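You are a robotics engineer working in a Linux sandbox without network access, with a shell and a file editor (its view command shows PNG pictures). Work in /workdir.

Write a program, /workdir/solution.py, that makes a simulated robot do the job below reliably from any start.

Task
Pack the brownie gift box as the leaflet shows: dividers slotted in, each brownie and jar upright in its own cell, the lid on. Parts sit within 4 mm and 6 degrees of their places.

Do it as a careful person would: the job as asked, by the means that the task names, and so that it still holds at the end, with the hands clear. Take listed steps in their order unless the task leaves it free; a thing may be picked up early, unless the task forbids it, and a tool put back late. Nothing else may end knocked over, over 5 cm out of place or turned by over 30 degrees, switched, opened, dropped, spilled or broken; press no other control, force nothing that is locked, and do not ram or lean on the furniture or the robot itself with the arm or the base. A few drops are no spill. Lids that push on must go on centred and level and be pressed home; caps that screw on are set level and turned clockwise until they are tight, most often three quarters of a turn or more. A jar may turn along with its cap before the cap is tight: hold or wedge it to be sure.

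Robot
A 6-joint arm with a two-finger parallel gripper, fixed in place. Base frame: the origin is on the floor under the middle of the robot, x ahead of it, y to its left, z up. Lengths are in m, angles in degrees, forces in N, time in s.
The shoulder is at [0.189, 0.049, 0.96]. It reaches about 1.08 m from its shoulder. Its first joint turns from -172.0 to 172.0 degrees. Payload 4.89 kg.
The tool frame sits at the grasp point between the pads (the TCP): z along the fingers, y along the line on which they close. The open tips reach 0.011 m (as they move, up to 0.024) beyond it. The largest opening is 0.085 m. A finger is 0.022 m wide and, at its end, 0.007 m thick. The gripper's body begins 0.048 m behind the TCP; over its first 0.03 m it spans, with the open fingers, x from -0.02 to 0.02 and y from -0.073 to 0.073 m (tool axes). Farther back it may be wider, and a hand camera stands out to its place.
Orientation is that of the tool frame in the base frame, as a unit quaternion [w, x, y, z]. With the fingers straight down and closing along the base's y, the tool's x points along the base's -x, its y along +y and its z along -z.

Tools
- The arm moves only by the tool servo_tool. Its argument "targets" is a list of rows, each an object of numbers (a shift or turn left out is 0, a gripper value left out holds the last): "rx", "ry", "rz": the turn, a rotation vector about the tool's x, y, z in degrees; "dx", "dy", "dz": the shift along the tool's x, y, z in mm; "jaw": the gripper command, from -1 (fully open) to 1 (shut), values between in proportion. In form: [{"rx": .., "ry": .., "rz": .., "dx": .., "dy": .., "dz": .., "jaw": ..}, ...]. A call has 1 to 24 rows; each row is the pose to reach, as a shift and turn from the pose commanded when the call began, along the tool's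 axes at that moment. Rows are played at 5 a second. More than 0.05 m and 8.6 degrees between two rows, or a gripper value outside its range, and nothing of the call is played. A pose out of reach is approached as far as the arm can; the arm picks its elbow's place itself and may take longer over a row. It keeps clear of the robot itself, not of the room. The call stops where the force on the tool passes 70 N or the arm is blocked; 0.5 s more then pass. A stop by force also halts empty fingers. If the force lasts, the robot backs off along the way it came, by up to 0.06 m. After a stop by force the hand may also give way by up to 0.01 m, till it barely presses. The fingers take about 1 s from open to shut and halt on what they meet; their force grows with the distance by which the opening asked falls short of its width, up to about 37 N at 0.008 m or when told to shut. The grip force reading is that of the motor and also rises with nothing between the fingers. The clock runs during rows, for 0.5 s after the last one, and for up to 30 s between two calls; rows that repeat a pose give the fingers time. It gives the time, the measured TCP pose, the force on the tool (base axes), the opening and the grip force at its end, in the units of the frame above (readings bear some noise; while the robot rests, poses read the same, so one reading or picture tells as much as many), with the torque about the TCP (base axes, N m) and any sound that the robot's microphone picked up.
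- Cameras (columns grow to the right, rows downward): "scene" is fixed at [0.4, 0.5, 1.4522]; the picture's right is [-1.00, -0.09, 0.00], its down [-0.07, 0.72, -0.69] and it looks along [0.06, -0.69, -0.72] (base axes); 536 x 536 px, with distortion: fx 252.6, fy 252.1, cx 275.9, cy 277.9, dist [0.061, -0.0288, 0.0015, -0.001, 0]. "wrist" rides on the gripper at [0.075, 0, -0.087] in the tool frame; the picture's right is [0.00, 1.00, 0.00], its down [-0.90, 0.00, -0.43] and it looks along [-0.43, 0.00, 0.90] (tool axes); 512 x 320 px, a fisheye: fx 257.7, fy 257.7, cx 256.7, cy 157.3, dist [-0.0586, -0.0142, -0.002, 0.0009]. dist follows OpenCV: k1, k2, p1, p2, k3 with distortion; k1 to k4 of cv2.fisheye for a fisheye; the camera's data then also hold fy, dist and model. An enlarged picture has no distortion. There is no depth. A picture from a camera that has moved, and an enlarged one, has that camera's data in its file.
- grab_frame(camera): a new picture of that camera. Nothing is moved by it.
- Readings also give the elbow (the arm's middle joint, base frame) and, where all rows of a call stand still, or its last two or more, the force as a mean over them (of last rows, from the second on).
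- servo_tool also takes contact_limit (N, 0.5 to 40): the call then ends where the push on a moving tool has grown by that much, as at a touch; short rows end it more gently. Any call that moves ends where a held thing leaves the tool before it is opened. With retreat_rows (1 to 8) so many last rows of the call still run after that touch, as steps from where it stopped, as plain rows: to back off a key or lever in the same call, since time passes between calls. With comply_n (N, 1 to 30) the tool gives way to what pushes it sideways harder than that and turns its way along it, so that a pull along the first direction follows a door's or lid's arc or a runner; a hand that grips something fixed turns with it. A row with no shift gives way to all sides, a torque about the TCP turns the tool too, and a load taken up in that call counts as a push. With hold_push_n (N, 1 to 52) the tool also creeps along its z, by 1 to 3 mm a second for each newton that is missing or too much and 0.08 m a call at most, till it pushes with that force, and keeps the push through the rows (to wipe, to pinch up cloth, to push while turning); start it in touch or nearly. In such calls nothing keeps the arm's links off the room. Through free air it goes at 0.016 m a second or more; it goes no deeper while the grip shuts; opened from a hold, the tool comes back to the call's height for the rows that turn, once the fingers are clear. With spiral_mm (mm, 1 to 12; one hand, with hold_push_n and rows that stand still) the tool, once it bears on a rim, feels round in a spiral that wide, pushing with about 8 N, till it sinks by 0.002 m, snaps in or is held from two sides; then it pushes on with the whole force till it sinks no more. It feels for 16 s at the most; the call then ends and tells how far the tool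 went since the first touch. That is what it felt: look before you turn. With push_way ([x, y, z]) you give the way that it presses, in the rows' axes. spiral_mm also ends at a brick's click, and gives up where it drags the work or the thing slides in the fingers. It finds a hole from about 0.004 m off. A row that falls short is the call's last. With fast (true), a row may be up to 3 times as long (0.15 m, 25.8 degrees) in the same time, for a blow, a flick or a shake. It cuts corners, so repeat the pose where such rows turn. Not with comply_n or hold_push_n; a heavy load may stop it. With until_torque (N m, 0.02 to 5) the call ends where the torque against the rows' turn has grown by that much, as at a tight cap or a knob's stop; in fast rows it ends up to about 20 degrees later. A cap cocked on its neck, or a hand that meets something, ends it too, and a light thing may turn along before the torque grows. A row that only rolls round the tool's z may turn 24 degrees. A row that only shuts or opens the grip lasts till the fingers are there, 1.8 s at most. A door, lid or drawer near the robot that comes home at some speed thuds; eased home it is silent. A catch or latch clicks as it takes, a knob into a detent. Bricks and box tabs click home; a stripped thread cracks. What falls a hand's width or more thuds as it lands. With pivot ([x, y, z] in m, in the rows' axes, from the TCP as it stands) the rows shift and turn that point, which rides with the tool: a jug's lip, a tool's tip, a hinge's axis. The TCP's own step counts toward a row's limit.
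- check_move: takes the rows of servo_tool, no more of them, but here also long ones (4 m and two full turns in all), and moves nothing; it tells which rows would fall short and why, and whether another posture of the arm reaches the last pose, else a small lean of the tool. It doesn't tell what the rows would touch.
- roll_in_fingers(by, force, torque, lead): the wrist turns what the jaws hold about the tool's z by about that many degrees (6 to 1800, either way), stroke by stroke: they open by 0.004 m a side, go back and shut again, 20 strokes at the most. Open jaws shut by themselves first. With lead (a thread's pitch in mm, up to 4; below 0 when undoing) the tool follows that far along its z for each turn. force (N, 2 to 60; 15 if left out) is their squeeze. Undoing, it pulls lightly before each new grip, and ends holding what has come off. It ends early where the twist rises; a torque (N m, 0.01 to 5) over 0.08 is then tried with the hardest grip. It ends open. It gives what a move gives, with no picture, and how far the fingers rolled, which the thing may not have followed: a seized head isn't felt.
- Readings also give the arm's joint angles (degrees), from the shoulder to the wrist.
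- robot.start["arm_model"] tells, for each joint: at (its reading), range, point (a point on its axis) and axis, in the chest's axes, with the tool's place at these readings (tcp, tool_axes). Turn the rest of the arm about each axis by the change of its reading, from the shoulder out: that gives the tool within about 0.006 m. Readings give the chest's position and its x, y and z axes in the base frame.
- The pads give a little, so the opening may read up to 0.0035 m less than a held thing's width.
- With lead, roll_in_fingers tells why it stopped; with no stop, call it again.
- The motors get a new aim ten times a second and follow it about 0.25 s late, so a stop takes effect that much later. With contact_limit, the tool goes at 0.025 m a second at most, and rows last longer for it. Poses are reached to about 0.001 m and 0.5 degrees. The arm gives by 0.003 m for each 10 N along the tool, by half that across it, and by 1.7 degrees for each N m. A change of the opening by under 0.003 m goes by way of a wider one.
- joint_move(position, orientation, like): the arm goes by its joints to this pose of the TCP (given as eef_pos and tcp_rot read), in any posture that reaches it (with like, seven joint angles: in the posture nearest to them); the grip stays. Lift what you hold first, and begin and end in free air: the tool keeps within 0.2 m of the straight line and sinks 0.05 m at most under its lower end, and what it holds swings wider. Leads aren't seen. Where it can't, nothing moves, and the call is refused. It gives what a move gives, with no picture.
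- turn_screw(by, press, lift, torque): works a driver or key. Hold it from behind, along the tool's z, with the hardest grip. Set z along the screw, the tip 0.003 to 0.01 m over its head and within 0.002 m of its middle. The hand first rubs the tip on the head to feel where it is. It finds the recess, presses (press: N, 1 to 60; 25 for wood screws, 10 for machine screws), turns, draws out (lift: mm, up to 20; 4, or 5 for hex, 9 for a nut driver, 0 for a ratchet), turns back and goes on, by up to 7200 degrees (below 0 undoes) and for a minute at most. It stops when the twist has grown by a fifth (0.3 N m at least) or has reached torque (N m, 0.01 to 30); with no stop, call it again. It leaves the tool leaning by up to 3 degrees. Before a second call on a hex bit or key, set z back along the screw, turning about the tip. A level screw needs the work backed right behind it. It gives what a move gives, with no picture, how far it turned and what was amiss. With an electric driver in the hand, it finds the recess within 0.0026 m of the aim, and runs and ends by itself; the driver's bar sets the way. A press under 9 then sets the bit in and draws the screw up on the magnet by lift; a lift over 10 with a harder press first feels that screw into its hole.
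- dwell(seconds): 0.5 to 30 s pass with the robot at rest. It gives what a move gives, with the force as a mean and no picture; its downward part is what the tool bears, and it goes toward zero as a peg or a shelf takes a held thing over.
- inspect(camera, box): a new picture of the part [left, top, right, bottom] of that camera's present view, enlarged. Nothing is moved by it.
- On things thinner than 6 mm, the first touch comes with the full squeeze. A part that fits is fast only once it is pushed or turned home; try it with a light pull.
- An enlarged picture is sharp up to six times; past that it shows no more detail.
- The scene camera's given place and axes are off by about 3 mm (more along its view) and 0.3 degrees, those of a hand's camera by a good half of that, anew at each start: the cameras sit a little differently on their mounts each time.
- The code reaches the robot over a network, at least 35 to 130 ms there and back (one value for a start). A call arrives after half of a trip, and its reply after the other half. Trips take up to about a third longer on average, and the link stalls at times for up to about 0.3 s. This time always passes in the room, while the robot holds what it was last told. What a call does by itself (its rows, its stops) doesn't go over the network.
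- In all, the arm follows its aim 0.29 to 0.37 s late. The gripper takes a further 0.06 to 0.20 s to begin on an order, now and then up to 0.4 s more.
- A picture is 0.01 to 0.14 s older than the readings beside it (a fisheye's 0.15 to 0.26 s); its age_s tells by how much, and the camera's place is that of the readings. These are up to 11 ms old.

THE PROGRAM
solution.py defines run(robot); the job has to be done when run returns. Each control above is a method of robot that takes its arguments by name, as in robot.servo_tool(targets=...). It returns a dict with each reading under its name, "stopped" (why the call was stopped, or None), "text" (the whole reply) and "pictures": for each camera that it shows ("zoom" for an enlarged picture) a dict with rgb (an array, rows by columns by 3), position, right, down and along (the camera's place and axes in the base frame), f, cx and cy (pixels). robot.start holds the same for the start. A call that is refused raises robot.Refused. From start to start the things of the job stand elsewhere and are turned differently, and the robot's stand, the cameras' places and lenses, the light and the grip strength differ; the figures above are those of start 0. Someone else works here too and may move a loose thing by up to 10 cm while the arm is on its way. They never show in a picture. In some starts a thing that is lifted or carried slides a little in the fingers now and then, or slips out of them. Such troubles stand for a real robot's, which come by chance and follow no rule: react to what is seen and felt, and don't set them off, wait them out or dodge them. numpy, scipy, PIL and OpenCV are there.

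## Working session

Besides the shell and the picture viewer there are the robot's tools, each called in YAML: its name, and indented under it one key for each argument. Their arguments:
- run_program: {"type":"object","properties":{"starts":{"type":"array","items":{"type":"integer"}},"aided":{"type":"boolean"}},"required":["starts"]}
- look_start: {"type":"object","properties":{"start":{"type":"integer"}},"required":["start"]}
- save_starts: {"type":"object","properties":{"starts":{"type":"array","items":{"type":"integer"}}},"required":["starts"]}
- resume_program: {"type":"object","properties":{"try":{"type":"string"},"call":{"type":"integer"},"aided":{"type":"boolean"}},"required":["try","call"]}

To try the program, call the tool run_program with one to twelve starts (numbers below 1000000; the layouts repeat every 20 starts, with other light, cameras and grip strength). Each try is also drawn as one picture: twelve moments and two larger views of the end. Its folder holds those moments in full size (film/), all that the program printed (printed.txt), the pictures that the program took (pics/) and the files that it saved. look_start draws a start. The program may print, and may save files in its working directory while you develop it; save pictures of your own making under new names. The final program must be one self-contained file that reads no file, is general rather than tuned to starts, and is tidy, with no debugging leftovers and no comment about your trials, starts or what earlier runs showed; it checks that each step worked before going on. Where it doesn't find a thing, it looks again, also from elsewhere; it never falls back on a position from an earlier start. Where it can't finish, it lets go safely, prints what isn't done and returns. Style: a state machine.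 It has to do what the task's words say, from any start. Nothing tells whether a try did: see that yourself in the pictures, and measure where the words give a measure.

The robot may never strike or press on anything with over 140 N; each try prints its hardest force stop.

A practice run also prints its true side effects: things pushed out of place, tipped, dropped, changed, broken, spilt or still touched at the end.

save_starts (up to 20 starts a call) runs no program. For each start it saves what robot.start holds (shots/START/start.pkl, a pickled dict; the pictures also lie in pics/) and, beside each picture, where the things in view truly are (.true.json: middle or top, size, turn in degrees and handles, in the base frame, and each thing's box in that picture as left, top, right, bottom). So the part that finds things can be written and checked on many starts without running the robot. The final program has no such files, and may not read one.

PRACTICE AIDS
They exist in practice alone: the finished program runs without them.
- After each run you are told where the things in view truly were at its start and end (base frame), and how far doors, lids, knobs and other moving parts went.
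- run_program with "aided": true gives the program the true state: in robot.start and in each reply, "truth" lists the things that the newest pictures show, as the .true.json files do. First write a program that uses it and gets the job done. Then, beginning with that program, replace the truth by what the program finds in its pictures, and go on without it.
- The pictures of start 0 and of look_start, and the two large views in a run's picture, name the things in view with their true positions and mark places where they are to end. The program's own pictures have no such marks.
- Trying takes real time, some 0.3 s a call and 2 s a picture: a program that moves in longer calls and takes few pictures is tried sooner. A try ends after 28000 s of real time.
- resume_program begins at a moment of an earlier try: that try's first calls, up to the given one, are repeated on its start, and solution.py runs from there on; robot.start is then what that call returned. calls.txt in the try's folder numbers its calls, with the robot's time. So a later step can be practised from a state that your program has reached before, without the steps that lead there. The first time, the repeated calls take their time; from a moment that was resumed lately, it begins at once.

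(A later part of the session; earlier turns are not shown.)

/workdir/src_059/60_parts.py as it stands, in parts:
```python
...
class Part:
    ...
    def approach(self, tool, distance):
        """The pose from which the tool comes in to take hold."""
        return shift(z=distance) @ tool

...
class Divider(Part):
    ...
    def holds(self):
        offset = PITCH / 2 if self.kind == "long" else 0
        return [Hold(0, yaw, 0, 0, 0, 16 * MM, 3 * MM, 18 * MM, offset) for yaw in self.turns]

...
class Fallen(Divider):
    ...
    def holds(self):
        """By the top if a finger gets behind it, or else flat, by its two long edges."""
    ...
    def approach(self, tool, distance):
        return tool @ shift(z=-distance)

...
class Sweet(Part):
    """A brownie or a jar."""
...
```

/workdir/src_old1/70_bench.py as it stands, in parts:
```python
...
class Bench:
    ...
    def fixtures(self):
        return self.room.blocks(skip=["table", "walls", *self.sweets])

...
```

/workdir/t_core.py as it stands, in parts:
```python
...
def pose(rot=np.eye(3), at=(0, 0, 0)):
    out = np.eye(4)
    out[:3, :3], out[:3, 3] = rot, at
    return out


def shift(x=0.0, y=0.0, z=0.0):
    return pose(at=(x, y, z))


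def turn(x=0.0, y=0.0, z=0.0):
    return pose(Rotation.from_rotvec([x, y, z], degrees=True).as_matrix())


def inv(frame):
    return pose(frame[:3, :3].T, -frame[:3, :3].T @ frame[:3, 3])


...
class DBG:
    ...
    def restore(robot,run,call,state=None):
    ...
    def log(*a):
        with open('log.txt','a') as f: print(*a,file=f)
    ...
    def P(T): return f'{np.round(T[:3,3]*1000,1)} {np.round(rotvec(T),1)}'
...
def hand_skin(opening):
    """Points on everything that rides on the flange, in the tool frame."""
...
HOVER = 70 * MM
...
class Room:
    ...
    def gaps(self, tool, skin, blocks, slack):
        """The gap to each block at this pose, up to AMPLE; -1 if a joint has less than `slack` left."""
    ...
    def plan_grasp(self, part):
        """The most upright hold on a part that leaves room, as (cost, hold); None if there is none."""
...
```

View /workdir/v/a.png

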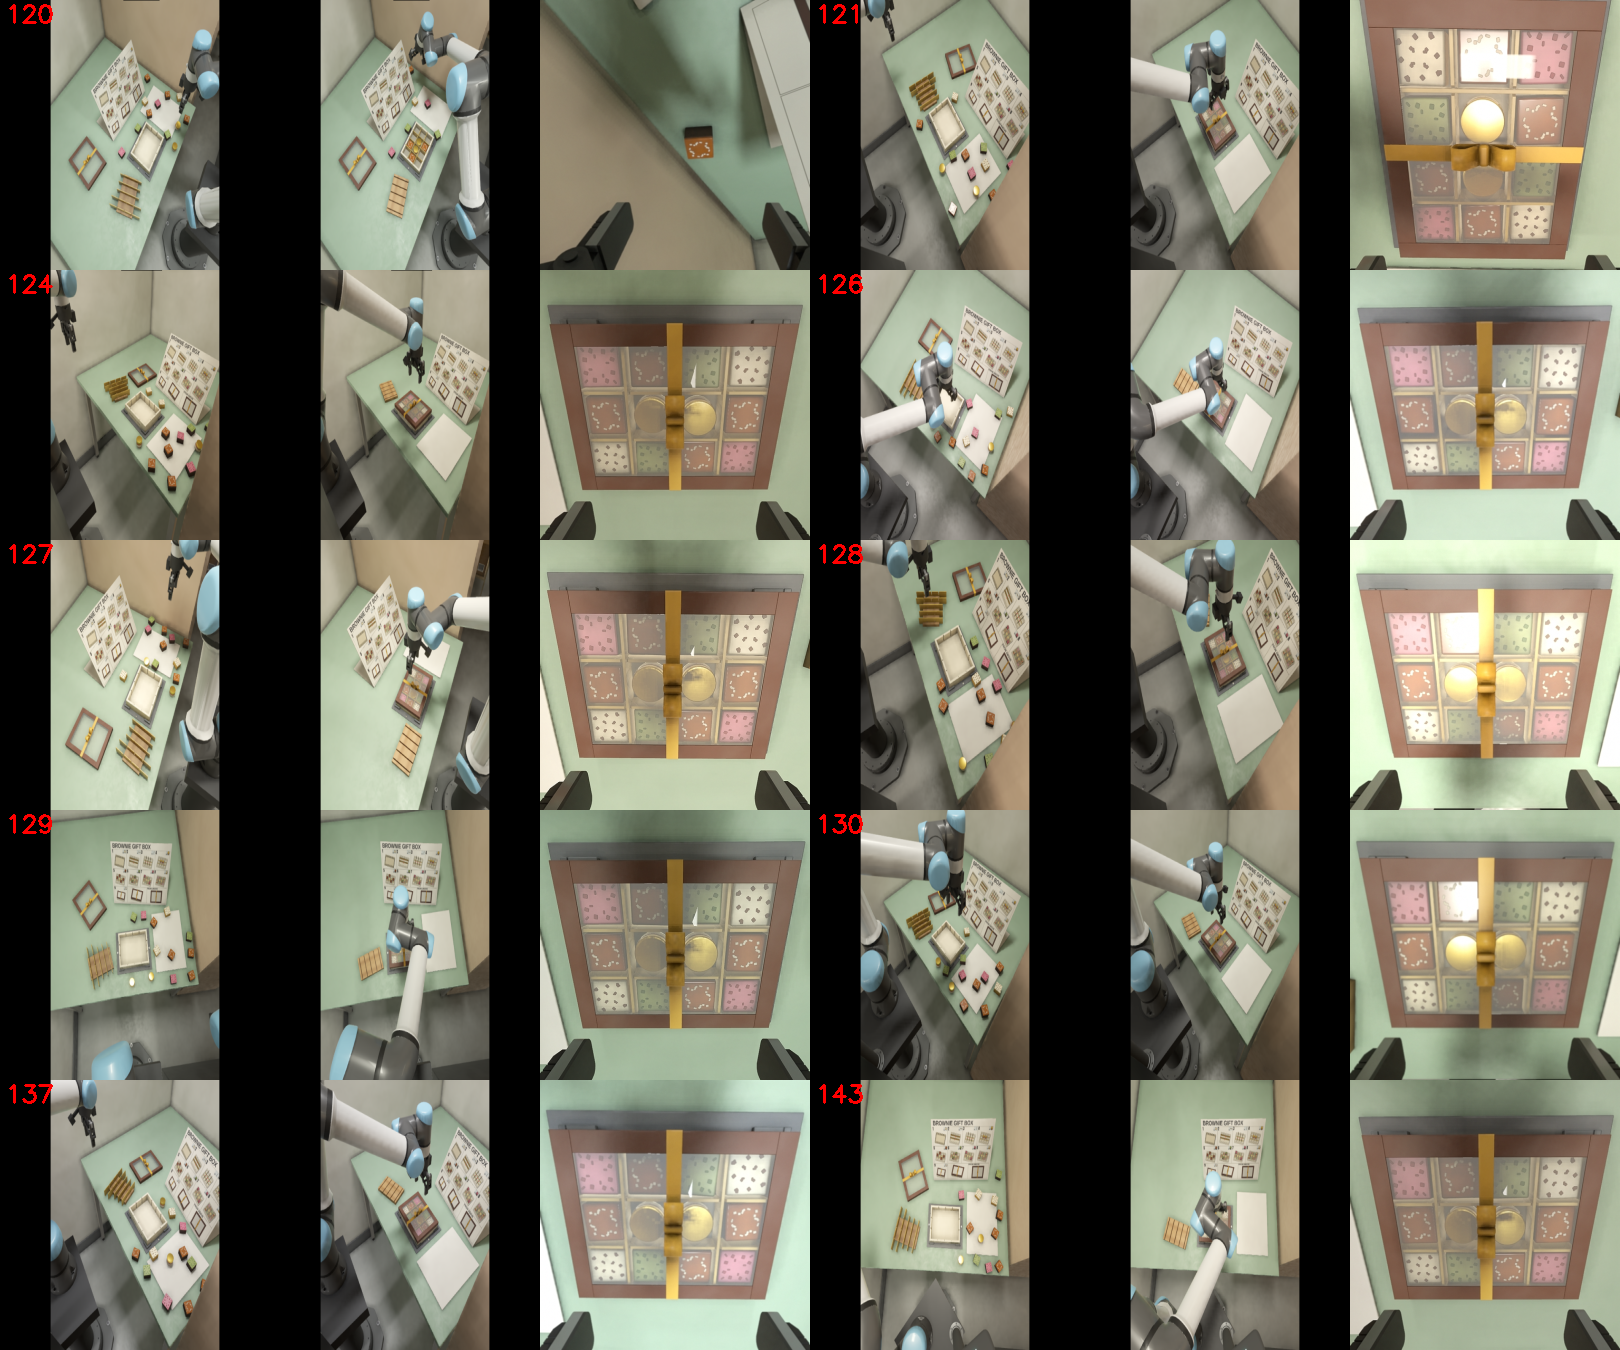

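```bash
cd /workdir; ./build.sh; tail -5 solution.py; cat src/70_bench.py | sed -n 1,200p; grep -n "class Sweet" -A75 src/60_parts.py
```

```text
def run(robot):
    DBG.save('start', robot.start); robot = DBG.Count(robot)  # DBG
    packer = Packer(robot)
    packer.run(packer.find_box)

# ---------------------------------------------------------------- the work bench

TABLE_SPAN = ((-0.22, 0.52), (-0.52, 0.6))
SURVEY_SPOTS = [(-0.06, 0), (-0.06, -0.27), (0.17, -0.27), (0.17, 0), (0.24, 0.3), (-0.02, 0.28)]


class Setback(Exception):
    """A step did not work out."""


class NoWay(Setback):
    """The hand has no clear way to a pose and has not moved."""


class Bench:
    """What is known of the table and the things on it, and the ways to look at them."""

    def __init__(self, robot):
        self.arm = Arm(robot)
        self.room = Room(self.arm)
        self.box = self.table = self.white = self.rack = self.bare = None
        self.racked = list(RACK_PLACES)
        self.load, self.done = None, []

    def skin(self, opening):
        """Points on the hand and on the part that it carries."""
        blocks = self.load.blocks if self.load else []
        return np.vstack([hand_skin(round(opening, 3)), *(block.skin(0.015) for block in blocks)])

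    def move(self, *goals, **options):
        if not self.arm.move(*goals, **options):
            raise Setback("a move was cut short")

    def go(self, goal, opening=None, skip=()):
        """Takes the hand to `goal` on a clear route."""
        gap, route = self.room.route(self.arm.aim, goal, self.skin(max(self.arm.opening, opening or 0)), skip)
        DBG.log('      route', round(gap * 1000), route and len(route))  # DBG
        if route is None:
            raise NoWay("there is no clear way to move")
        self.move(*route, step=45 * MM if gap > 12 * MM else 20 * MM, opening=opening)

    def look_at(self, points, distance, yaws=(), slants=(20, 30, 40, 50)):
        """A picture of these points, taken along one of the given headings if there is room."""
        target = points.mean(0)
        outward = np.degrees(np.arctan2(*(target - self.arm.kinematics.foot)[1::-1]))
        yaws = [*yaws, outward, outward + 30, outward - 30]
        tools = [sighting(target, distance, yaw, slant, 14) for slant in slants for yaw in yaws]
        self.go(self.room.roomiest(tools, self.skin(FULL_OPENING)), FULL_OPENING)
        return self.arm.look(points)

    def glance(self, spot, radius, distance, yaw):
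        """A picture of this part of the table, in a list; none if the hand cannot get there."""
        points = apply(self.table, corners([radius, radius, 0]) + (*spot, 0))
        try:
            return [self.look_at(points, distance, [heading(self.table) + yaw])]
        except NoWay:
            return []

    def rim_corners(self, margin):
        return apply(self.box, corners([*BOX_HALF + margin, 0]))

    def chart(self, height, step):
        return Chart(self.table @ shift(z=height), *TABLE_SPAN, step)

    def screens(self):
        """The fixtures that can hide a part."""
        return self.room.blocks(skip=["table", "walls", "jig", *self.room.parts])

    def set_box(self, box):
        self.box, self.table = box, box @ shift(z=-RIM_HEIGHT)
        self.room.hub = box @ shift(-0.04, 0, 0.1)
        self.room.fixtures.update(
            table=[Block.between((-0.22, -1, -0.04), (1, 1, 0), self.table)],
            jig=[Block.between((*-BOX_HALF - margin, 0), (*BOX_HALF + margin, height), self.table)
                 for margin, height in ((10 * MM, 16 * MM), (22 * MM, 5 * MM))],
            box=[Block.between((*-BOX_HALF, -RIM_HEIGHT), (*BOX_HALF, 0), box)])

    def confirm_box(self, guess):
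        """Looks at a supposed place of the box from above; tells whether the box is there."""
        if guess[:3, 0] @ (guess[:3, 3] - self.arm.kinematics.foot) < 0:
            guess = guess @ turn(z=180)
        self.go(sighting(apply(guess, (0.04, -0.03, 0)), 0.42, heading(guess), 22, 18), FULL_OPENING)
        view = self.arm.look(apply(guess, corners([*BOX_HALF + 0.03, 0])))
        (_, place), = find_box([view], Chart(guess, (-0.15, 0.15), (-0.17, 0.17), 2 * MM), np.arange(-9, 9.1, 1.5))
        fit = Fit([view], box_outline(False), place, (5, 5, 3, 0.01, 0.01, 2), (4, 3, 1.5))
        DBG.log('      box', round(fit.support(), 2), DBG.P(fit.pose))  # DBG
        if fit.support() > 0.5:
            self.set_box(fit.pose)
        return self.box is not None

    def track_box(self, view, blocks=()):
        """Follows the small shifts of the box in its jig."""
        fit = Fit([view], box_outline(False), self.box, (3, 3, 0.01, 0.01, 0.01, 0.5), (3, 1.5, 1, 0.7), blocks)
        DBG.log('      track', round(fit.support(), 2), DBG.P(inv(self.box) @ fit.pose))  # DBG
        if fit.support() > 0.5:
            self.set_box(fit.pose)

    def map_fixtures(self, views, doubt):
        """Enters the walls and the leaflet, whose ends may be out by `doubt`."""
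        self.room.fixtures["walls"] = find_side_walls(views, self.table, self.white)
        leaflet = find_leaflet(views, self.table, self.white)
        if leaflet is None:
            raise Setback("the leaflet is not in view")
        half = LEAFLET_WIDTH / 2 + doubt
        self.room.fixtures["leaflet"] = [
            Block.between((0, -half, 0), (0.01, half, LEAFLET_HEIGHT), leaflet @ turn(y=LEAFLET_LEAN)),
            Block.between((0.06, -half, 0), (0.15, half, 0.09), leaflet)]

    def map_rack(self, views):
        """Enters the rack and the dividers that have not been taken from it."""
        if not self.racked:
            return
        chart, yaws, doubt = self.chart(RACK_TOP, 2 * MM), np.arange(-180, 180, 2.0), 0
        if self.rack is not None:
            chart, yaws = Chart(self.rack, (-0.26, 0.26), (-0.26, 0.26), 2 * MM), np.arange(-30, 31, 2.0)
            doubt = np.interp(np.linalg.norm(chart.local, axis=-1), (0.005, 0.02, 0.11, 0.12), (0, 0.2, 0.2, 2))
        others = [block for part in self.room.parts + self.packed() if not self.slots_of(part) for block in part.blocks]
        rack = find_rack(views, chart, yaws, self.white, self.room.fixtures["box"], others, self.racked, doubt)
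        if rack is not None:
            self.room.parts = [part for part in self.room.parts if not self.slots_of(part)]
            self.room.parts += [Divider(kind, rack @ shift(y=y)) for kind, y in self.racked]
            self.rack, self.room.fixtures["rack"] = rack, [
                Block.between((*-RACK_HALF, -RACK_TOP), (*RACK_HALF, RACK_HEIGHT - RACK_TOP), rack)]

    def slots_of(self, part):
        """The entries of `racked` that this part stands for."""
        return [(kind, y) for kind, y in self.racked if kind == part.kind and self.rack is not None
                and type(part) is Divider and apart(self.rack @ shift(y=y), part.pose) < 17 * MM]

    def remeasure(self, part, views):
        """Replaces a mapped part by what these views show of it; returns it, or None if it is gone."""
        self.room.parts.remove(part)
        blocks = self.screens() + [block for other in self.room.parts for block in other.blocks]
        fit = part.fit_standing(views, blocks)
        DBG.log('      remeasure', part.kind, round(fit.support("top", "seam"), 2), round(fit.support("side", "end"), 2), DBG.P(inv(part.pose) @ fit.pose), 'z', round(fit.pose[2, 3] - part.height - .74, 4), 'lean', round(lean(fit.pose), 1))  # DBG
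        if not part.shown_by(fit, views, self.white) or self.taken(part.at(fit.pose)):
            return None
        self.room.parts.append(part.at(fit.pose))
        return self.room.parts[-1]

    def map_sweets(self, views, sure=()):
        """Checks the mapped parts that these views show, other than the sure ones, and enters new sweets."""
        for part in list(self.room.parts):
            showing = [view for view in views if view.sees(part.top(), self.screens()).mean() > 0.85
                       and unit(view.eye - part.pose[:3, 3])[2] > 0.5]
            if showing and part not in sure and not isinstance(part, Divider):
                self.remeasure(part, showing)
        self.room.parts += find_sweets(views, self.chart(0.034, 1.5 * MM), self.white, self.screens(), self.room.parts)

    def map_lid(self, views):
        if not self.mapped("lid"):
            charts = [self.chart(Lid.height + share * RIM_HEIGHT, 3 * MM) for share in (0, 0.5, 1)]
            self.room.parts += find_lid(views, charts, self.screens())

    def map_strays(self, views):
        """Takes a closer look at whatever these views show on the table that the map lacks."""
        for place in find_strays(views, self.chart(0, 3 * MM), self.white, self.room.blocks(skip=["table"])):
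            closer = []
            for yaw in (45, -45):
                if all(block.distance(place[:3, 3]) > 10 * MM for part in self.room.parts for block in part.blocks):
                    closer += self.glance((inv(self.table) @ place)[:2, 3], 0.07, 0.26, yaw)
                    self.map_sweets(closer)
            if len(closer) == 2:
                self.map_toppled(closer, place)

    def map_toppled(self, views, place):
        blocks = self.screens() + [block for part in self.room.parts for block in part.blocks]
        fits = {part: part.fit_unknown(views, blocks) for part in (Toppled("jar", place), Toppled("brownie", place))}
        part = max(fits, key=lambda part: fits[part].evidence())
        DBG.log('      toppled', [(q.kind, round(f.support(), 2), round(f.evidence()), round(lean(f.pose))) for q, f in fits.items()], DBG.P(fits[part].pose))  # DBG
        if fits[part].evidence() > 15 and not self.taken(part.at(fits[part].pose)):
            self.room.parts.append(part.at(fits[part].pose))

    def gold_maps(self, views):
        """The gold in these views that no known thing accounts for."""
        known = [block for part in (*self.room.parts, *self.packed()) for block in part.blocks]
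        return [GoldMap(view, self.white, known + self.room.fixtures["leaflet"]) for view in views]

    def map_fallen(self, views, kind):
        """Enters a divider that these views show anywhere, up to the height of one standing on the box."""
        charts = [self.chart(height * MM, 3 * MM) for height in range(2, 65, 15)]
        guess = find_fallen(self.gold_maps(views), charts, kind)
        if guess:
            self.measure_fallen(guess)

    def measure_fallen(self, guess):
        """Measures a dropped divider from three sides; enters and returns it if it is there."""
        spot = (inv(self.table) @ guess.blocks[0].frame)[:2, 3]
        views = [view for yaw in (70, 0, -70) for view in self.glance(spot, 0.12, 0.3, yaw)]
        if len(views) < 2:
            return None
        fit = guess.fit_anyhow(self.gold_maps(views), self.room.fixtures["leaflet"])
        DBG.log('      anyhow', [v.n for v in views], round(fit.support("side"), 2), round(fit.support("end"), 2), round(fit.support("notch"), 2), DBG.P(fit.pose), 'lean', round(lean(fit.pose)))  # DBG
        if fit.support("side") < 0.4 or fit.support("end") < 0.3:
            return None
        sunk = max(self.table[2, 3] - guess.at(fit.pose).bounds()[:, 2].min(), 0)
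        self.room.parts.insert(0, guess.at(shift(z=sunk) @ fit.pose))
        return self.room.parts[0]

236:class Sweet(Part):
237-    """A brownie or a jar."""
238-
239-    turns, press, slack = (0, 90, 180, 270), 0, 2.5 * MM
240-
241-    def __init__(self, kind, place):
242-        self.round = kind == "jar"
243-        self.width, self.height = (39 * MM, 34 * MM) if self.round else (41 * MM, 30 * MM)
244-        self.half, self.outline = np.full(2, self.width / 2), self.shape(self.round)
245-        super().__init__(kind, place)
246-
247-    @staticmethod
248-    @functools.cache
249-    def shape(round_, glare=False):
250-        if round_:
251-            outline = Outline().ring(19 * MM, 0, "top", UP, 0.8 * MM).ring(19 * MM, -8.7 * MM, "seam", -UP)
252-            outline.ring(19.65 * MM, -15.8 * MM, "side", sign=1).ring(19.65 * MM, -27 * MM, "side", sign=-1)
253-            return outline.ring(19.65 * MM, -34 * MM, "side", -UP, 4 * MM)
254-        half = (20.1 * MM, 20.1 * MM)
255-        outline = Outline().slab(half, -1.1 * MM, -5.2 * MM, 1.5 * MM, ("top", "", "seam"))
256-        if glare:
257-            outline.rectangle((18.6 * MM, 18.6 * MM), 0, 8, 1, "glare")
258-        return outline.slab(half, -5.2 * MM, -30 * MM, 1.5 * MM, ("", "side", "side"))
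259-
260-    def resting(self, spot, attitude):
261-        """The pose in which the sweet rests on this spot: upright, on a side or upside down."""
262-        tall = self.width if abs(attitude[2, 2]) < 0.5 else self.height
263-        return shift(*spot + tall / 2 * UP) @ attitude @ shift(z=self.height / 2)
264-
265-    def holds(self):
266-        yaws, twists = (range(0, 360, 15), (0,)) if self.round else (self.turns, (0, 12, -12, 24, -24))
267-        return [Hold(abs(tilt) / 10 + abs(twist) / 5 + abs(roll) / 3 + 1.5 * (margin < 14), yaw, tilt, twist, roll,
268-                     self.width + round(margin + 0.6 * abs(twist) + 0.3 * abs(roll)) * MM, self.width, 12 * MM, 0)
269-                for yaw, tilt, twist, roll, margin in itertools.product(
270-                    yaws, range(-50, 51, 10), twists, (0, 8, -8, 16, -16), (14, 9))]
271-
272-    def squeeze(self, hold):
273-        return hold.width - 4 * MM
274-
275-    def shown_by(self, fit, views, white):
276-        return (fit.support("top", "seam") > 0.5
277-                and sweet_kind(views, fit.pose, self.round, white, ()) in (None, self.kind))
278-
279-    def fit_standing(self, views, blocks):
280-        middle = shift(z=-self.height / 2)
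281-        upright = shift(*self.pose[:3, 3]) @ turn(z=heading(self.pose))
282-        starts = [self.pose] + [upright @ shift(z=z * MM) for z in (0, 4, -4)]
283-        starts += [upright @ middle @ turn(*8 * out) @ inv(middle) for out, _ in SIDES]
284-        return best_fit(views, self.outline, starts, (6, 6, 6, 8, 8, 5), (6, 4, 2.5, 1.2), blocks)
285-
286-    def fit_held(self, view):
287-        starts = self.slid(view, self.pose, np.outer((0, -4, -8), UP), (0, 10, -10, 20, -20))
288-        rough = best_fit([view], self.outline, starts, (6, 6, 6, 8, 8, 5), (6, 4, 2.5, 1.2, 0.8)).pose
289-        across = unit(np.cross(view.tool[:3, 1], rough[:3, 3] - view.eye))
290-        starts = self.slid(view, rough, np.outer((0, 3, -3), across), (0, 5, -5, 12, -12))
291-        return best_fit([view], self.outline, starts, (6, 6, 6, 8, 8, 5), (2.5, 1.5, 1, 0.8))
292-
293-    def fit_seated(self, view, blocks):
294-        starts = [self.pose @ shift(x * MM, y * MM) for x in (0, 2, -2) for y in (0, 2, -2)]
295-        starts += [] if self.round else [self.pose @ turn(z=yaw) for yaw in (6, -6)]
296-        outline, spin = self.shape(self.round, glare=self.kind == "toffee"), 0.01 if self.round else 4
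297-        return best_fit([view], outline, starts, (2, 2, 0.01, 0.01, 0.01, spin), (2, 1.2, 0.8), blocks)
298-
299-
300-class Toppled(Sweet):
301-    """A sweet that lies on a side or upside down. Its own top still carries its frame."""
302-
303-    @staticmethod
304-    @functools.cache
305-    def shape(round_):
306-        if round_:
307-            outline = copy.copy(Sweet.shape(round_))
308-            for out, _ in SIDES:
309-                outline.line(-1 * MM * UP, -8 * MM * UP, 2, out, radius=19 * MM)
310-                outline.line(-13 * MM * UP, -30 * MM * UP, 4, out, radius=19.65 * MM)
311-            return outline
```

run_program:
  starts: [120]

```text
start 120: the program ran to its end; ended at 805 s after 704 calls; force stops 0; side effects: none; picture: runs/060_start120/film.png
truly, at the start (base frame, m): long gold divider middle [0.525, 0.299, 0.762], turned 18.0 degrees; long gold divider middle [0.536, 0.265, 0.762], turned 18.0 degrees; short gold divider middle [0.548, 0.231, 0.762], turned 18.0 degrees; short gold divider middle [0.559, 0.197, 0.762], turned 18.0 degrees; short gold divider middle [0.571, 0.163, 0.762], turned 18.0 degrees; toffee sauce jar middle [0.389, -0.162, 0.757], turned -148.0 degrees; toffee sauce jar middle [0.425, -0.285, 0.761], turned -151.0 degrees; toffee brownie middle [0.655, -0.217, 0.761], turned -133.0 degrees; toffee brownie middle [0.807, -0.428, 0.755], turned 157.0 degrees; toffee brownie middle [0.382, -0.364, 0.755], turned 13.0 degrees; toffee brownie middle [0.589, -0.415, 0.761], turned 42.0 degrees; pistachio brownie middle [0.466, -0.19, 0.76], turned -30.0 degrees; pistachio brownie middle [0.681, -0.089, 0.757], turned -4.0 degrees; raspberry brownie middle [0.629, -0.314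, 0.761], turned -23.0 degrees; raspberry brownie middle [0.708, 0.093, 0.755], turned -98.0 degrees; blondie middle [0.73, -0.267, 0.761], turned -101.0 degrees
truly, at the end (base frame, m): long gold divider middle [0.536, -0.039, 0.765], turned 90.0 degrees; long gold divider middle [0.586, -0.039, 0.765], turned 90.0 degrees; short gold divider middle [0.561, -0.039, 0.765], turned 0.0 degrees; short gold divider middle [0.561, -0.089, 0.765], turned 0.0 degrees; short gold divider middle [0.561, 0.011, 0.765], turned 0.0 degrees; toffee sauce jar middle [0.561, -0.015, 0.765], turned -146.0 degrees; toffee sauce jar middle [0.562, -0.064, 0.765], turned -149.0 degrees; toffee brownie middle [0.56, 0.035, 0.763], turned -179.0 degrees; toffee brownie middle [0.56, -0.114, 0.763], turned 91.0 degrees; toffee brownie middle [0.511, -0.064, 0.763], turned 1.0 degrees; toffee brownie middle [0.612, -0.013, 0.763], turned 91.0 degrees; pistachio brownie middle [0.511, -0.015, 0.763], turned -88.0 degrees; pistachio brownie middle [0.611, -0.064, 0.763], turned 2.0 degrees; raspberry brownie middle [0.513, -0.114, 0.763], turned 0.0 degrees; raspberry brownie middle [0.612, 0.037, 0.763], turned -87.0 degrees; blondie middle [0.61, -0.113, 0.763], turned -85.0 degrees
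The box is packed and its lid is on.
```

```bash
cd /workdir; cp final_059.py solution.py; grep -E 'SETBACK' runs/060_start120/log.txt | cut -c1-160; grep -E 'plan toffee' runs/060_start120/log.txt | cut -c1-120; grep -n "def find_side_walls" -A40 src/65_find.py; grep -n "def find_leaflet" -A40 src/65_find.py
```

```text
SETBACK 153.0 insert short the part did not go in stopped in row 7: the force on [-1. -2. 85.]
SETBACK 321.4 grasp toffee a move was cut short stopped in row 6: the held thi [-178. -323.  110.]
SETBACK 336.2 grasp toffee the fingers did not close on the part None [-188. -304.   39.]
SETBACK 534.0 grasp pistachio a move was cut short stopped in row 5: the held thi [ -96. -148.  119.]
SETBACK 668.2 carry blondie a move was cut short stopped in row 9: the held thi [ 50. -79. 112.]
SETBACK 761.1 carry lid a move was cut short stopped in row 9: the held thi [314. 291. 233.]
      plan toffee 8.1 (3.0, 270.0, 30.0, 0.0, 0.0, 0.055, 0.041, 0.012, 0.0, 0.0)
      plan toffee 25.8 (0.0, 270.0, 0.0, 0.0, 0.0, 0.055, 0.041, 0.012, 0.0, 0.0)
      plan toffee 13.9 (0.0, 270.0, 0.0, 0.0, 0.0, 0.055, 0.041, 0.012, 0.0, 0.0)
      plan toffee 21.3 (0.0, 0.0, 0.0, 0.0, 0.0, 0.055, 0.041, 0.012, 0.0, 0.0)
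      plan toffee 20.3 (0.0, 0.0, 0.0, 0.0, 0.0, 0.055, 0.041, 0.012, 0.0, 0.0)
      plan toffee 8.1 (3.0, 270.0, 30.0, 0.0, 0.0, 0.055, 0.041, 0.012, 0.0, 0.0)
      plan toffee 25.8 (0.0, 270.0, 0.0, 0.0, 0.0, 0.055, 0.041, 0.012, 0.0, 0.0)
      plan toffee 13.9 (0.0, 270.0, 0.0, 0.0, 0.0, 0.055, 0.041, 0.012, 0.0, 0.0)
      plan toffee 20.2 (0.0, 0.0, 0.0, 0.0, 0.0, 0.055, 0.041, 0.012, 0.0, 0.0)
      plan toffee 20.3 (0.0, 0.0, 0.0, 0.0, 0.0, 0.055, 0.041, 0.012, 0.0, 0.0)
      plan toffee 8.1 (3.0, 270.0, 30.0, 0.0, 0.0, 0.055, 0.041, 0.012, 0.0, 0.0)
      plan toffee 23.6 (0.0, 0.0, 0.0, 0.0, 0.0, 0.055, 0.041, 0.012, 0.0, 0.0)
      plan toffee 7.0 (0.0, 0.0, 0.0, 0.0, 0.0, 0.055, 0.041, 0.012, 0.0, 0.0)
      plan toffee 16.7 (0.0, 0.0, 0.0, 0.0, 0.0, 0.055, 0.041, 0.012, 0.0, 0.0)
      plan toffee 13.6 (0.0, 270.0, 0.0, 0.0, 0.0, 0.055, 0.041, 0.012, 0.0, 0.0)
      plan toffee 8.1 (3.0, 270.0, 30.0, 0.0, 0.0, 0.055, 0.041, 0.012, 0.0, 0.0)
      plan toffee 25.6 (0.0, 270.0, 0.0, 0.0, 0.0, 0.055, 0.041, 0.012, 0.0, 0.0)
      plan toffee 16.7 (0.0, 0.0, 0.0, 0.0, 0.0, 0.055, 0.041, 0.012, 0.0, 0.0)
      plan toffee 20.1 (0.0, 0.0, 0.0, 0.0, 0.0, 0.055, 0.041, 0.012, 0.0, 0.0)
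      plan toffee 8.1 (3.0, 270.0, 30.0, 0.0, 0.0, 0.055, 0.041, 0.012, 0.0, 0.0)
      plan toffee 25.9 (0.0, 270.0, 0.0, 0.0, 0.0, 0.055, 0.041, 0.012, 0.0, 0.0)
      plan toffee 25.6 (0.0, 270.0, 0.0, 0.0, 0.0, 0.055, 0.041, 0.012, 0.0, 0.0)
      plan toffee 8.1 (3.0, 270.0, 30.0, 0.0, 0.0, 0.055, 0.041, 0.012, 0.0, 0.0)
      plan toffee 5.6 (2.0, 270.0, 20.0, 0.0, 0.0, 0.055, 0.041, 0.012, 0.0, 0.0)
52:def find_side_walls(views, table, white):
53-    """Blocks for whatever stands beyond the table's ends, as far as these are in view."""
54-    chart = Chart(table, (-0.18, 0.18), (-0.8, 0.8), 2 * MM)
55-    green = bare_table(views, chart, white)
56-    y = chart.local[0, :, 1][(green > 0).mean(0) > 0.15]
57-    return [Block.between((-0.2, end, -0.1), (1, end + side, 1), table)
58-            for end, side in ((y.min(), -1), (y.max(), 1))]
59-
60-
61-def find_leaflet(views, table, white):
62-    chart, yaws = Chart(table, (0.05, 0.5), (-0.6, 0.5), 4 * MM), np.arange(-30, 31, 2.0)
63-    green, half = bare_table(views, chart, white), LEAFLET_WIDTH / 2
64-    lines = [((x, -half), (x, half), weight) for x, weight in ((-0.01, 0.3), (0.01, -0.2), (0.04, -0.2))]
65-    lines += [((0, side * (half + gap)), (0.03, side * (half + gap)), weight)
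66-              for side in (1, -1) for gap, weight in ((0.015, 0.075), (-0.01, -0.075))]
67-    score, place = peaks(np.array([along_lines(green, lines, yaw, chart) for yaw in yaws]), chart, yaws, 0.1, 1)[0]
68-    return Fit(views, leaflet_outline(), place, (15, 15, 0.1, 0.01, 0.01, 3), (8, 4, 2)).pose if score > 0.4 else None
69-
70-
71-def goldness(colours, white):
72-    return np.clip((white[1] - tints(colours)[..., 1]) / 0.5, 0, 1)
73-
74-
75-def golden(views, points, white):
76-    """How golden these points look, from 0 to 1, in the view that shows it best."""
77-    return max((goldness(logs(view.sample(view.project(points))), white)[seen].mean()
78-                for view in views if (seen := view.sees(points)).mean() > 0.5), default=0)
79-
80-
81-def find_rack(views, chart, yaws, white, blocks, covers, places, doubt):
82-    """The rack's frame at the dividers' tops, given the places that still hold a divider."""
83-    gold, count = 0, 0
84-    for view in views:
85-        image, valid = view.flatten(chart, blocks, covers)
86-        gold = gold + goldness(image, white) * valid
87-        count = count + valid
88-    gold, lines = gold / np.maximum(count, 1), []
89-    for kind, y in places:
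90-        half = Divider(kind, np.eye(4)).half[0]
91-        lines += [((-half, y), (half, y), 1)] + [((-half, y + gap), (half, y + gap), -0.3) for gap in (-0.018, 0.018)]
92-        for side, (gap, weight) in itertools.product((1, -1), ((-0.012, 0.2), (0.012, -0.2))):
61:def find_leaflet(views, table, white):
62-    chart, yaws = Chart(table, (0.05, 0.5), (-0.6, 0.5), 4 * MM), np.arange(-30, 31, 2.0)
63-    green, half = bare_table(views, chart, white), LEAFLET_WIDTH / 2
64-    lines = [((x, -half), (x, half), weight) for x, weight in ((-0.01, 0.3), (0.01, -0.2), (0.04, -0.2))]
65-    lines += [((0, side * (half + gap)), (0.03, side * (half + gap)), weight)
66-              for side in (1, -1) for gap, weight in ((0.015, 0.075), (-0.01, -0.075))]
67-    score, place = peaks(np.array([along_lines(green, lines, yaw, chart) for yaw in yaws]), chart, yaws, 0.1, 1)[0]
68-    return Fit(views, leaflet_outline(), place, (15, 15, 0.1, 0.01, 0.01, 3), (8, 4, 2)).pose if score > 0.4 else None
69-
70-
71-def goldness(colours, white):
72-    return np.clip((white[1] - tints(colours)[..., 1]) / 0.5, 0, 1)
73-
74-
75-def golden(views, points, white):
76-    """How golden these points look, from 0 to 1, in the view that shows it best."""
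77-    return max((goldness(logs(view.sample(view.project(points))), white)[seen].mean()
78-                for view in views if (seen := view.sees(points)).mean() > 0.5), default=0)
79-
80-
81-def find_rack(views, chart, yaws, white, blocks, covers, places, doubt):
82-    """The rack's frame at the dividers' tops, given the places that still hold a divider."""
83-    gold, count = 0, 0
84-    for view in views:
85-        image, valid = view.flatten(chart, blocks, covers)
86-        gold = gold + goldness(image, white) * valid
87-        count = count + valid
88-    gold, lines = gold / np.maximum(count, 1), []
89-    for kind, y in places:
90-        half = Divider(kind, np.eye(4)).half[0]
91-        lines += [((-half, y), (half, y), 1)] + [((-half, y + gap), (half, y + gap), -0.3) for gap in (-0.018, 0.018)]
92-        for side, (gap, weight) in itertools.product((1, -1), ((-0.012, 0.2), (0.012, -0.2))):
93-            lines.append(((side * half, y), (side * (half + gap), y), weight))
94-    scores = np.array([along_lines(gold, lines, yaw, chart) for yaw in yaws]) / len(places)
95-    (score, place), = peaks(scores - doubt, chart, yaws, 0.1, 1)
96-    DBG.log('      rack', round(score, 2), DBG.P(place))  # DBG
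97-    return place if score > 0.35 else None
98-
99-
100-class GoldMap:
101-    """Where a view shows gold (1) or something else (-1); 0 over the given blocks and out of view."""
```

```bash
cd /workdir; grep -E '^locate toffee' runs/060_start120/log.txt; cat > t_corner.py <<'E'
from t_core import *
import re,time,collections
DBG.log=staticmethod(lambda *a:None); DBG.save=staticmethod(lambda *a:None)
call=int(re.findall(r'^locate toffee #(\d+)',open('runs/060_start120/log.txt').read(),re.M)[-1])
p,_=DBG.restore(None,'060_start120',call,'locate')
p.arm.reaches=lambda *a:True
print('table',DBG.P(p.table))
for k,v in p.room.fixtures.items():
    for b in v: print(k,DBG.P(inv(p.table)@b.frame),np.round(b.half*1000))
part=Sweet('toffee',shift(0.894,-0.448,0.770)@turn(z=156))
p.room.parts=[q for q in p.room.parts if q.kind!='toffee']+[part]
print('part',DBG.P(inv(p.table)@part.pose))
t=time.time(); print(p.room.plan_grasp(part),time.time()-t)
names=['joint']+[k for k,v in p.room.fixtures.items() for b in v]
blocks=[b for v in p.room.fixtures.values() for b in v]
res=[]
for h in part.holds():
    tool=part.pose@h.tool(); g=p.room.gaps(tool,hand_skin(h.opening),blocks,12); g2=p.room.gaps(part.approach(tool,HOVER),hand_skin(h.opening),blocks,12)
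    res.append((min(g.min(),g2.min()),h,g,g2))
res.sort(key=lambda r:-r[0])
print(names)
for m,h,g,g2 in res[:12]: print(round(m*1000,1),h[:6],np.round(g*1000),np.round(g2*1000))
E
python t_corner.py; grep -n "class Hold" -A22 src/60_parts.py; grep -n "def approach" -A8 src/60_parts.py; grep -n "LEAFLET_" src/*.py | head
```

```text
locate toffee #233
locate toffee #254
locate toffee #274
locate toffee #321
locate toffee #353
locate toffee #384
table [560.  -40.6 739.6] [ 0.  -0.   0.1]
table [390.   0. -20.] [0. 0. 0.] [ 610. 1000.   20.]
jig [ 0. -0.  8.] [0. 0. 0.] [ 92. 118.   8.]
jig [0.  0.  2.5] [0. 0. 0.] [105. 130.   2.]
box [ 0.  0. 23.] [0. 0. 0.] [ 82. 108.  23.]
walls [ 401.4 -956.2  450.1] [-0.   0.   0.1] [600. 500. 550.]
walls [ 396.4 1189.8  449.8] [-0.   0.   0.1] [600. 500. 550.]
leaflet [312.5 -98.6 127.4] [ 1.  30.  -3.7] [  5. 220. 150.]
leaflet [ 338.1 -100.3   45. ] [-0.   0.  -3.8] [ 45. 220.  45.]
rack [-13.5 272.8   9. ] [-0.   0.  18.1] [55. 84.  9.]
part [ 333.1 -408.1   30.4] [  0.    0.  155.9]
(np.float64(10.687315842154442), Hold(cost=10.566666666666666, yaw=180, tilt=40, twist=-12, roll=8, opening=0.06, width=0.041, bite=0.012, offset=0, pivot=0)) 1.261345386505127
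['joint', 'table', 'jig', 'jig', 'box', 'walls', 'walls', 'leaflet', 'leaflet', 'rack']
0.7 (10.566666666666666, 180, 40, -12, 8, 0.06) [30. 16. 30. 30. 30.  1. 30.  4.  6. 30.] [30. 30. 30. 30. 30.  1. 30.  3. 30. 30.]
-0.0 (10.466666666666667, 180, 30, -24, 8, 0.07200000000000001) [30. 18. 30. 30. 30.  4. 30. -0. 13. 30.] [30. 30. 30. 30. 30.  4. 30.  2. 30. 30.]
-0.0 (11.966666666666667, 180, 30, -24, 8, 0.067) [30. 17. 30. 30. 30.  4. 30. -0. 13. 30.] [30. 30. 30. 30. 30.  4. 30.  2. 30. 30.]
-0.0 (14.133333333333333, 0, -40, -24, -16, 0.07400000000000001) [30. 12. 30. 30. 30.  5. 30. -0.  6. 30.] [30. 30. 30. 30. 30.  5. 30.  5. 30. 30.]
-0.0 (15.633333333333333, 0, -40, -24, -16, 0.069) [30. 12. 30. 30. 30.  5. 30. -0.  6. 30.] [30. 30. 30. 30. 30.  5. 30.  5. 30. 30.]
-1.0 (9.066666666666666, 180, 40, -12, 8, 0.065) [30. 17. 30. 30. 30. -1. 30.  4.  6. 30.] [30. 30. 30. 30. 30. -1. 30.  3. 30. 30.]
-2.0 (15.133333333333333, 0, -50, -24, -16, 0.07400000000000001) [30. 11. 30. 30. 30. 11. 30. -0. -2. 30.] [30. 30. 30. 30. 30. 11. 30.  1. 30. 30.]
-2.0 (16.633333333333333, 0, -50, -24, -16, 0.069) [30. 11. 30. 30. 30. 12. 30. -0. -2. 30.] [30. 30. 30. 30. 30. 12. 30.  1. 30. 30.]
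-2.5 (14.133333333333333, 180, 40, -24, 16, 0.07400000000000001) [30. 12. 30. 30. 30.  7. 30. -2. 11. 30.] [30. 30. 30. 30. 30.  7. 30.  5. 30. 30.]
-2.5 (15.633333333333333, 180, 40, -24, 16, 0.069) [30. 12. 30. 30. 30.  8. 30. -2. 11. 30.] [30. 30. 30. 30. 30.  8. 30.  5. 30. 30.]
-2.5 (15.133333333333333, 180, 50, -24, 16, 0.07400000000000001) [30. 11. 30. 30. 30. 11. 30. -3. -2. 30.] [30. 30. 30. 30. 30. 11. 30.  1. 20. 30.]
-2.5 (16.633333333333333, 180, 50, -24, 16, 0.069) [30. 11. 30. 30. 30. 12. 30. -3. -2. 30.] [30. 30. 30. 30. 30. 12. 30.  1. 20. 30.]
54:class Hold(collections.namedtuple("Hold", "cost yaw tilt twist roll opening width bite offset pivot", defaults=[0])):
55-    """A way to pinch a part. The fingers close along the part's y axis turned by `yaw`, lean by
56-    `tilt` about that line, and reach `bite` below the top, `offset` from its middle. They are off
57-    square by `twist`, and by `roll` about a line `pivot` below the top."""
58-
59-    def tool(self):
60-        """The tool in the part's frame."""
61-        along = PAD_HALF_WIDTH * np.sin(np.radians(self.tilt))
62-        askew = turn(z=self.twist) @ about(-self.pivot * UP, turn(x=self.roll))
63-        return (turn(z=self.yaw) @ askew @ shift(along - self.offset, 0, abs(along) - self.bite)
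64-                @ FINGERS_DOWN @ turn(y=-self.tilt) @ shift(z=-tip_reach(self.width)))
65-
66-
67-class Part:
68-    """A loose thing of the job. Its frame lies in the middle of its top face."""
69-
70-    turns = (0, 180)
71-    play = 3.5 * MM  # by how much the opening may differ from a hold's width
72-
73-    def __init__(self, kind, place):
74-        self.kind, self.pose = kind, place
75-        self.blocks = [Block.between((*-self.half, -self.height), (*self.half, 0), place)]
76-
87:    def approach(self, tool, distance):
88-        """The pose from which the tool comes in to take hold."""
89-        return shift(z=distance) @ tool
90-
91-    def squeeze(self, hold):
92-        """The opening to ask for."""
93-        return 0.0
94-
95-    def closed(self, hold):
--
206:    def approach(self, tool, distance):
207-        return tool @ shift(z=-distance)
208-
209-    def squeeze(self, hold):
210-        return self.flat(hold) * (hold.width - 4 * MM)
211-
212-    def closed(self, hold):
213-        return hold._replace(roll=np.copysign(90, hold.roll) * self.flat(hold))
214-
src/60_parts.py:9:LEAFLET_WIDTH, LEAFLET_HEIGHT, LEAFLET_LEAN = 0.42, 0.30, 30
src/60_parts.py:40:    outline, half = Outline(), LEAFLET_WIDTH / 2
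src/60_parts.py:41:    slope = turn(y=LEAFLET_LEAN)[:3, 2]
src/60_parts.py:45:        outline.line(foot, foot + slope * LEAFLET_HEIGHT / 2, 20, (0, side, 0))
src/65_find.py:63:    green, half = bare_table(views, chart, white), LEAFLET_WIDTH / 2
src/70_bench.py:105:        half = LEAFLET_WIDTH / 2 + doubt
src/70_bench.py:107:            Block.between((0, -half, 0), (0.01, half, LEAFLET_HEIGHT), leaflet @ turn(y=LEAFLET_LEAN)),
```

```bash
cd /workdir; ls -d runs/04[5-9]*/states.pkl runs/03[9]*/states.pkl runs/04[0-4]*/states.pkl runs/05*/states.pkl | tr '\n' ' '; echo; sed -n 1,53p src/60_parts.py; sed -n 200,260p src/70_bench.py; sed -n 311,400p src/60_parts.py
```

```text
runs/039_start12/states.pkl runs/039_start41/states.pkl runs/039_start76/states.pkl runs/039_start84/states.pkl runs/039_start90/states.pkl runs/040_start41/states.pkl runs/041_start84/states.pkl runs/042_start41/states.pkl runs/043_start41/states.pkl runs/044_start41/states.pkl runs/045_start100/states.pkl runs/045_start101/states.pkl runs/045_start104/states.pkl runs/045_start106/states.pkl runs/045_start108/states.pkl runs/045_start109/states.pkl runs/045_start110/states.pkl runs/045_start96/states.pkl runs/045_start98/states.pkl runs/045_start99/states.pkl runs/046_start98/states.pkl runs/047_start98/states.pkl runs/048_start98/states.pkl runs/049_start106/states.pkl runs/050_start106/states.pkl runs/051_start106/states.pkl runs/052_start106/states.pkl runs/053_start106/states.pkl runs/055_start114/states.pkl runs/056_start114/states.pkl runs/057_start114/states.pkl runs/058_start114/states.pkl 

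# ---------------------------------------------------------------- the box and the fixtures
# The box frame lies in the middle of the rim: x across the box, away from the robot, y along it.

TABLE_HEIGHT = 0.74
RIM_HEIGHT, BOX_DEPTH = 46 * MM, 38 * MM
BOX_HALF, BOX_INNER = np.array([82.5, 107.5]) * MM, np.array([73.5, 98.5]) * MM
PITCH, SLOT_WIDTH, SLOT_DEPTH = 50 * MM, 4 * MM, 5.5 * MM
LEAFLET_WIDTH, LEAFLET_HEIGHT, LEAFLET_LEAN = 0.42, 0.30, 30
RACK_HALF, RACK_HEIGHT, RACK_TOP = np.array([55, 84]) * MM, 18 * MM, 40 * MM
RACK_PLACES = [("long", 72 * MM), ("long", 36 * MM), ("short", 0), ("short", -36 * MM), ("short", -72 * MM)]


@functools.cache
def box_outline(slots):
    outline = Outline()
    for axis, side in itertools.product((0, 1), (1, -1)):
        out, along = np.eye(3)[axis] * side, np.eye(3)[1 - axis]
        outer, inner, length = BOX_HALF[axis], BOX_INNER[axis], BOX_HALF[1 - axis] - 6 * MM
        outline.line(out * outer - along * length, out * outer + along * length, 24, out, 1, "rim")
        cells = 4 - axis
        for middle in (np.arange(cells) - (cells - 1) / 2) * PITCH:
            outline.line(out * inner + along * (middle - 18 * MM), out * inner + along * (middle + 18 * MM),
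                         5, -out, 1, "rim", face=-out)
        for middle in (np.arange(cells - 1) - (cells - 2) / 2) * PITCH * slots:
            for wall in (1, -1) * slots:
                at = along * (middle + wall * SLOT_WIDTH / 2)
                outline.line(at + out * (inner + MM), at + out * (inner + SLOT_DEPTH - MM), 3,
                             -along * wall, 1, "slot")
    return outline


def box_walls(box):
    inner, outer = np.array([*BOX_INNER, 0]), np.array([*BOX_HALF, 0])
    return [Block.between(out * inner - along * outer - UP * BOX_DEPTH, (out + along) * outer, box)
            for out, along in SIDES]


def leaflet_outline():
    outline, half = Outline(), LEAFLET_WIDTH / 2
    slope = turn(y=LEAFLET_LEAN)[:3, 2]
    outline.line((0, -half, 0), (0, half, 0), 30, (-1, 0, 0))
    for side in (1, -1):
        foot = np.array([0, side * half, 0])
        outline.line(foot, foot + slope * LEAFLET_HEIGHT / 2, 20, (0, side, 0))
    return outline


# ---------------------------------------------------------------- the loose parts

PAD_HALF_WIDTH = 11 * MM



    def packed(self):
        return [part.at(self.box @ part.pose) for part in self.done]

    def taken(self, part):
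        """Whether a mapped part already fills the place of this one; a fallen divider may lean on it."""
        return any(other.blocks[0].distance(part.blocks[0].frame[:3, 3]) < 12 * MM
                   for other in self.room.parts if not isinstance(other, Fallen))

    def map_bare_table(self, views):
        """Notes the places around the box where there is plain table to stand a sweet on."""
        chart = Chart(self.table, (-0.22, 0.3), (-0.45, 0.45), 5 * MM)
        plain = cv2.blur(bare_table(views, chart, self.white), (15, 15), borderType=cv2.BORDER_CONSTANT) > 0.9
        self.bare = chart.points[::3, ::3][plain[::3, ::3]]

    def free_spots(self):
        """The plain places on the table, those with the most room around them first."""
        gaps = np.min([block.distance(self.bare + 0.04 * UP) for block in self.room.blocks(skip=["table"])], 0)
        return self.bare[np.argsort(0.1 * np.linalg.norm(self.bare - self.box[:3, 3], axis=1) - gaps.clip(0, 0.1))]

    def mapped(self, kind):
        return [part for part in self.room.parts if part.kind == kind and not isinstance(part, Toppled)]

            return outline
        outline = Outline().slab((20.1 * MM, 20.1 * MM), -1.1 * MM, -30 * MM, 1.5 * MM, ("top", "side", "side"))
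        for out, along in SIDES:
            middle = out * 20.1 * MM - 5.2 * MM * UP
            outline.line(middle - along * 18 * MM, middle + along * 18 * MM, 12, -UP, 1, "seam", out)
        return outline

    def holds(self):
        """Holds that lean by about 45 degrees allow a quarter turn; the others just move the sweet."""
        holds = []
        for yaw, side, slant in itertools.product(self.turns, (1, -1), (45, 35, 55, 20, 0)):
            tilt = 90 * round(lean(self.pose) / 90) - slant
            bite = 12 * MM if tilt < 120 else self.height - 12 * MM + 2 * PAD_HALF_WIDTH * np.sin(np.radians(tilt))
            if abs((self.pose @ turn(z=yaw))[2, 1]) < 0.5:
                holds.append(Hold(abs(slant - 45) / 5, yaw, side * tilt, 0, 0, self.width + 14 * MM,
                                  self.width, bite, side * 3 * MM))
        return holds

    def shown_by(self, fit, views, white):
        return fit.support() > 0.45

    def fit_among(self, views, attitudes, reach, blocks):
        """The best fit in any of these attitudes, on the table within `reach` of the present place."""
        spot = np.append(apply(self.pose, -self.height / 2 * UP)[:2], TABLE_HEIGHT + 3 * MM)
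        steps = np.arange(-reach, reach + MM, 3 * MM)
        shifts, starts = np.array([shift(x, y) for x in steps for y in steps]), []
        for attitude in attitudes:
            frames = shifts @ self.resting(spot, attitude)
            scores = sum(self.outline.scan(view, frames, 2 * MM) for view in views)
            starts.append((scores.max(), frames[scores.argmax()]))
        starts = [frame for _, frame in sorted(starts, key=lambda start: -start[0])[:12]]
        starts += [self.pose] * int(lean(self.pose) > 45)
        return best_fit(views, self.outline, starts, (4, 4, 4, 6, 6, 0.01 if self.round else 6), (4, 2.5, 1.2), blocks)

    def fit_unknown(self, views, blocks):
        attitudes = [turn(z=yaw) @ turn(y=tip) for tip, span in ((90, 360), (180, 90)) for yaw in range(0, span, 10)]
        return self.fit_among(views, attitudes, 24 * MM, blocks)

    def fit_standing(self, views, blocks):
        attitudes = [turn(z=yaw) @ pose(self.pose[:3, :3]) for yaw in (0, 8, -8, 16, -16)]
        return self.fit_among(views, attitudes, 12 * MM, blocks)


class Lodged(Toppled):
    """A sweet that has dropped onto the box in an unknown attitude. Its frame lies a little above
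    the dividers, with y across the narrow way of its outline."""

    play, bite = 14 * MM, 6 * MM

    def holds(self):
        return [Hold(cost, yaw + side, 0, 0, 0, 75 * MM, 42 * MM, self.bite, 0)
                for cost, yaw in enumerate((0, 90, 45, -45)) for side in (0, 180)]

    def squeeze(self, hold):
        return hold.width - self.play - 2 * MM


class Lid(Part):
    half, height, border = np.array([85.5, 110.5]) * MM, 18 * MM, 18.45 * MM
    press, slack = 20, 9 * MM
    bow = np.array([25, 8.9, 22]) * MM
    outline = (Outline().slab(half, 0, -height, 0, ("top", "", "side"))
               .rectangle(half - border, 0, 16, 1, "top"))

    def __init__(self, kind, place):
        super().__init__(kind, place)
        self.blocks.append(Block.between(self.bow * (-1, -1, 0), self.bow, place))

    def holds(self):
        return [Hold(abs(tilt) / 10 + 3 * (yaw % 180 > 0), yaw, tilt, 0, 0, width + 16 * MM, width, -4 * MM, 0)
                for yaw, width in zip((0, 90, 180, 270), 2 * self.bow[[1, 0, 1, 0]]) for tilt in range(-50, 51, 5)]

    def fit_standing(self, views, blocks):
        return Fit(views, self.outline, self.pose, (8, 8, 3, 2, 2, 4), (9, 5, 2.5, 1.2), blocks)

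    def fit_anyhow(self, views, blocks):
        """Allows for a lid that has been dropped and lies propped up on something."""
        starts = [self.pose @ turn(x, y) for x in (0, 12, -12) for y in (0, 12, -12)]
        return best_fit(views, self.outline, starts, (15, 15, 15, 8, 8, 5), (15, 12, 9, 5, 2.5, 1.2), blocks)

    def fit_held(self, view):
        starts = self.slid(view, self.pose, np.outer((0, -6), UP), (0, 6, -6, 12, -12))
        return best_fit([view], self.outline, starts, (6, 6, 6, 6, 6, 3), (6, 4, 2.5, 1.2, 0.8))

    def fit_seated(self, view, blocks):
        return self.fit_standing([view], blocks)


def packing_order():
    """The leaflet's steps: each part with its place in the box frame."""
```

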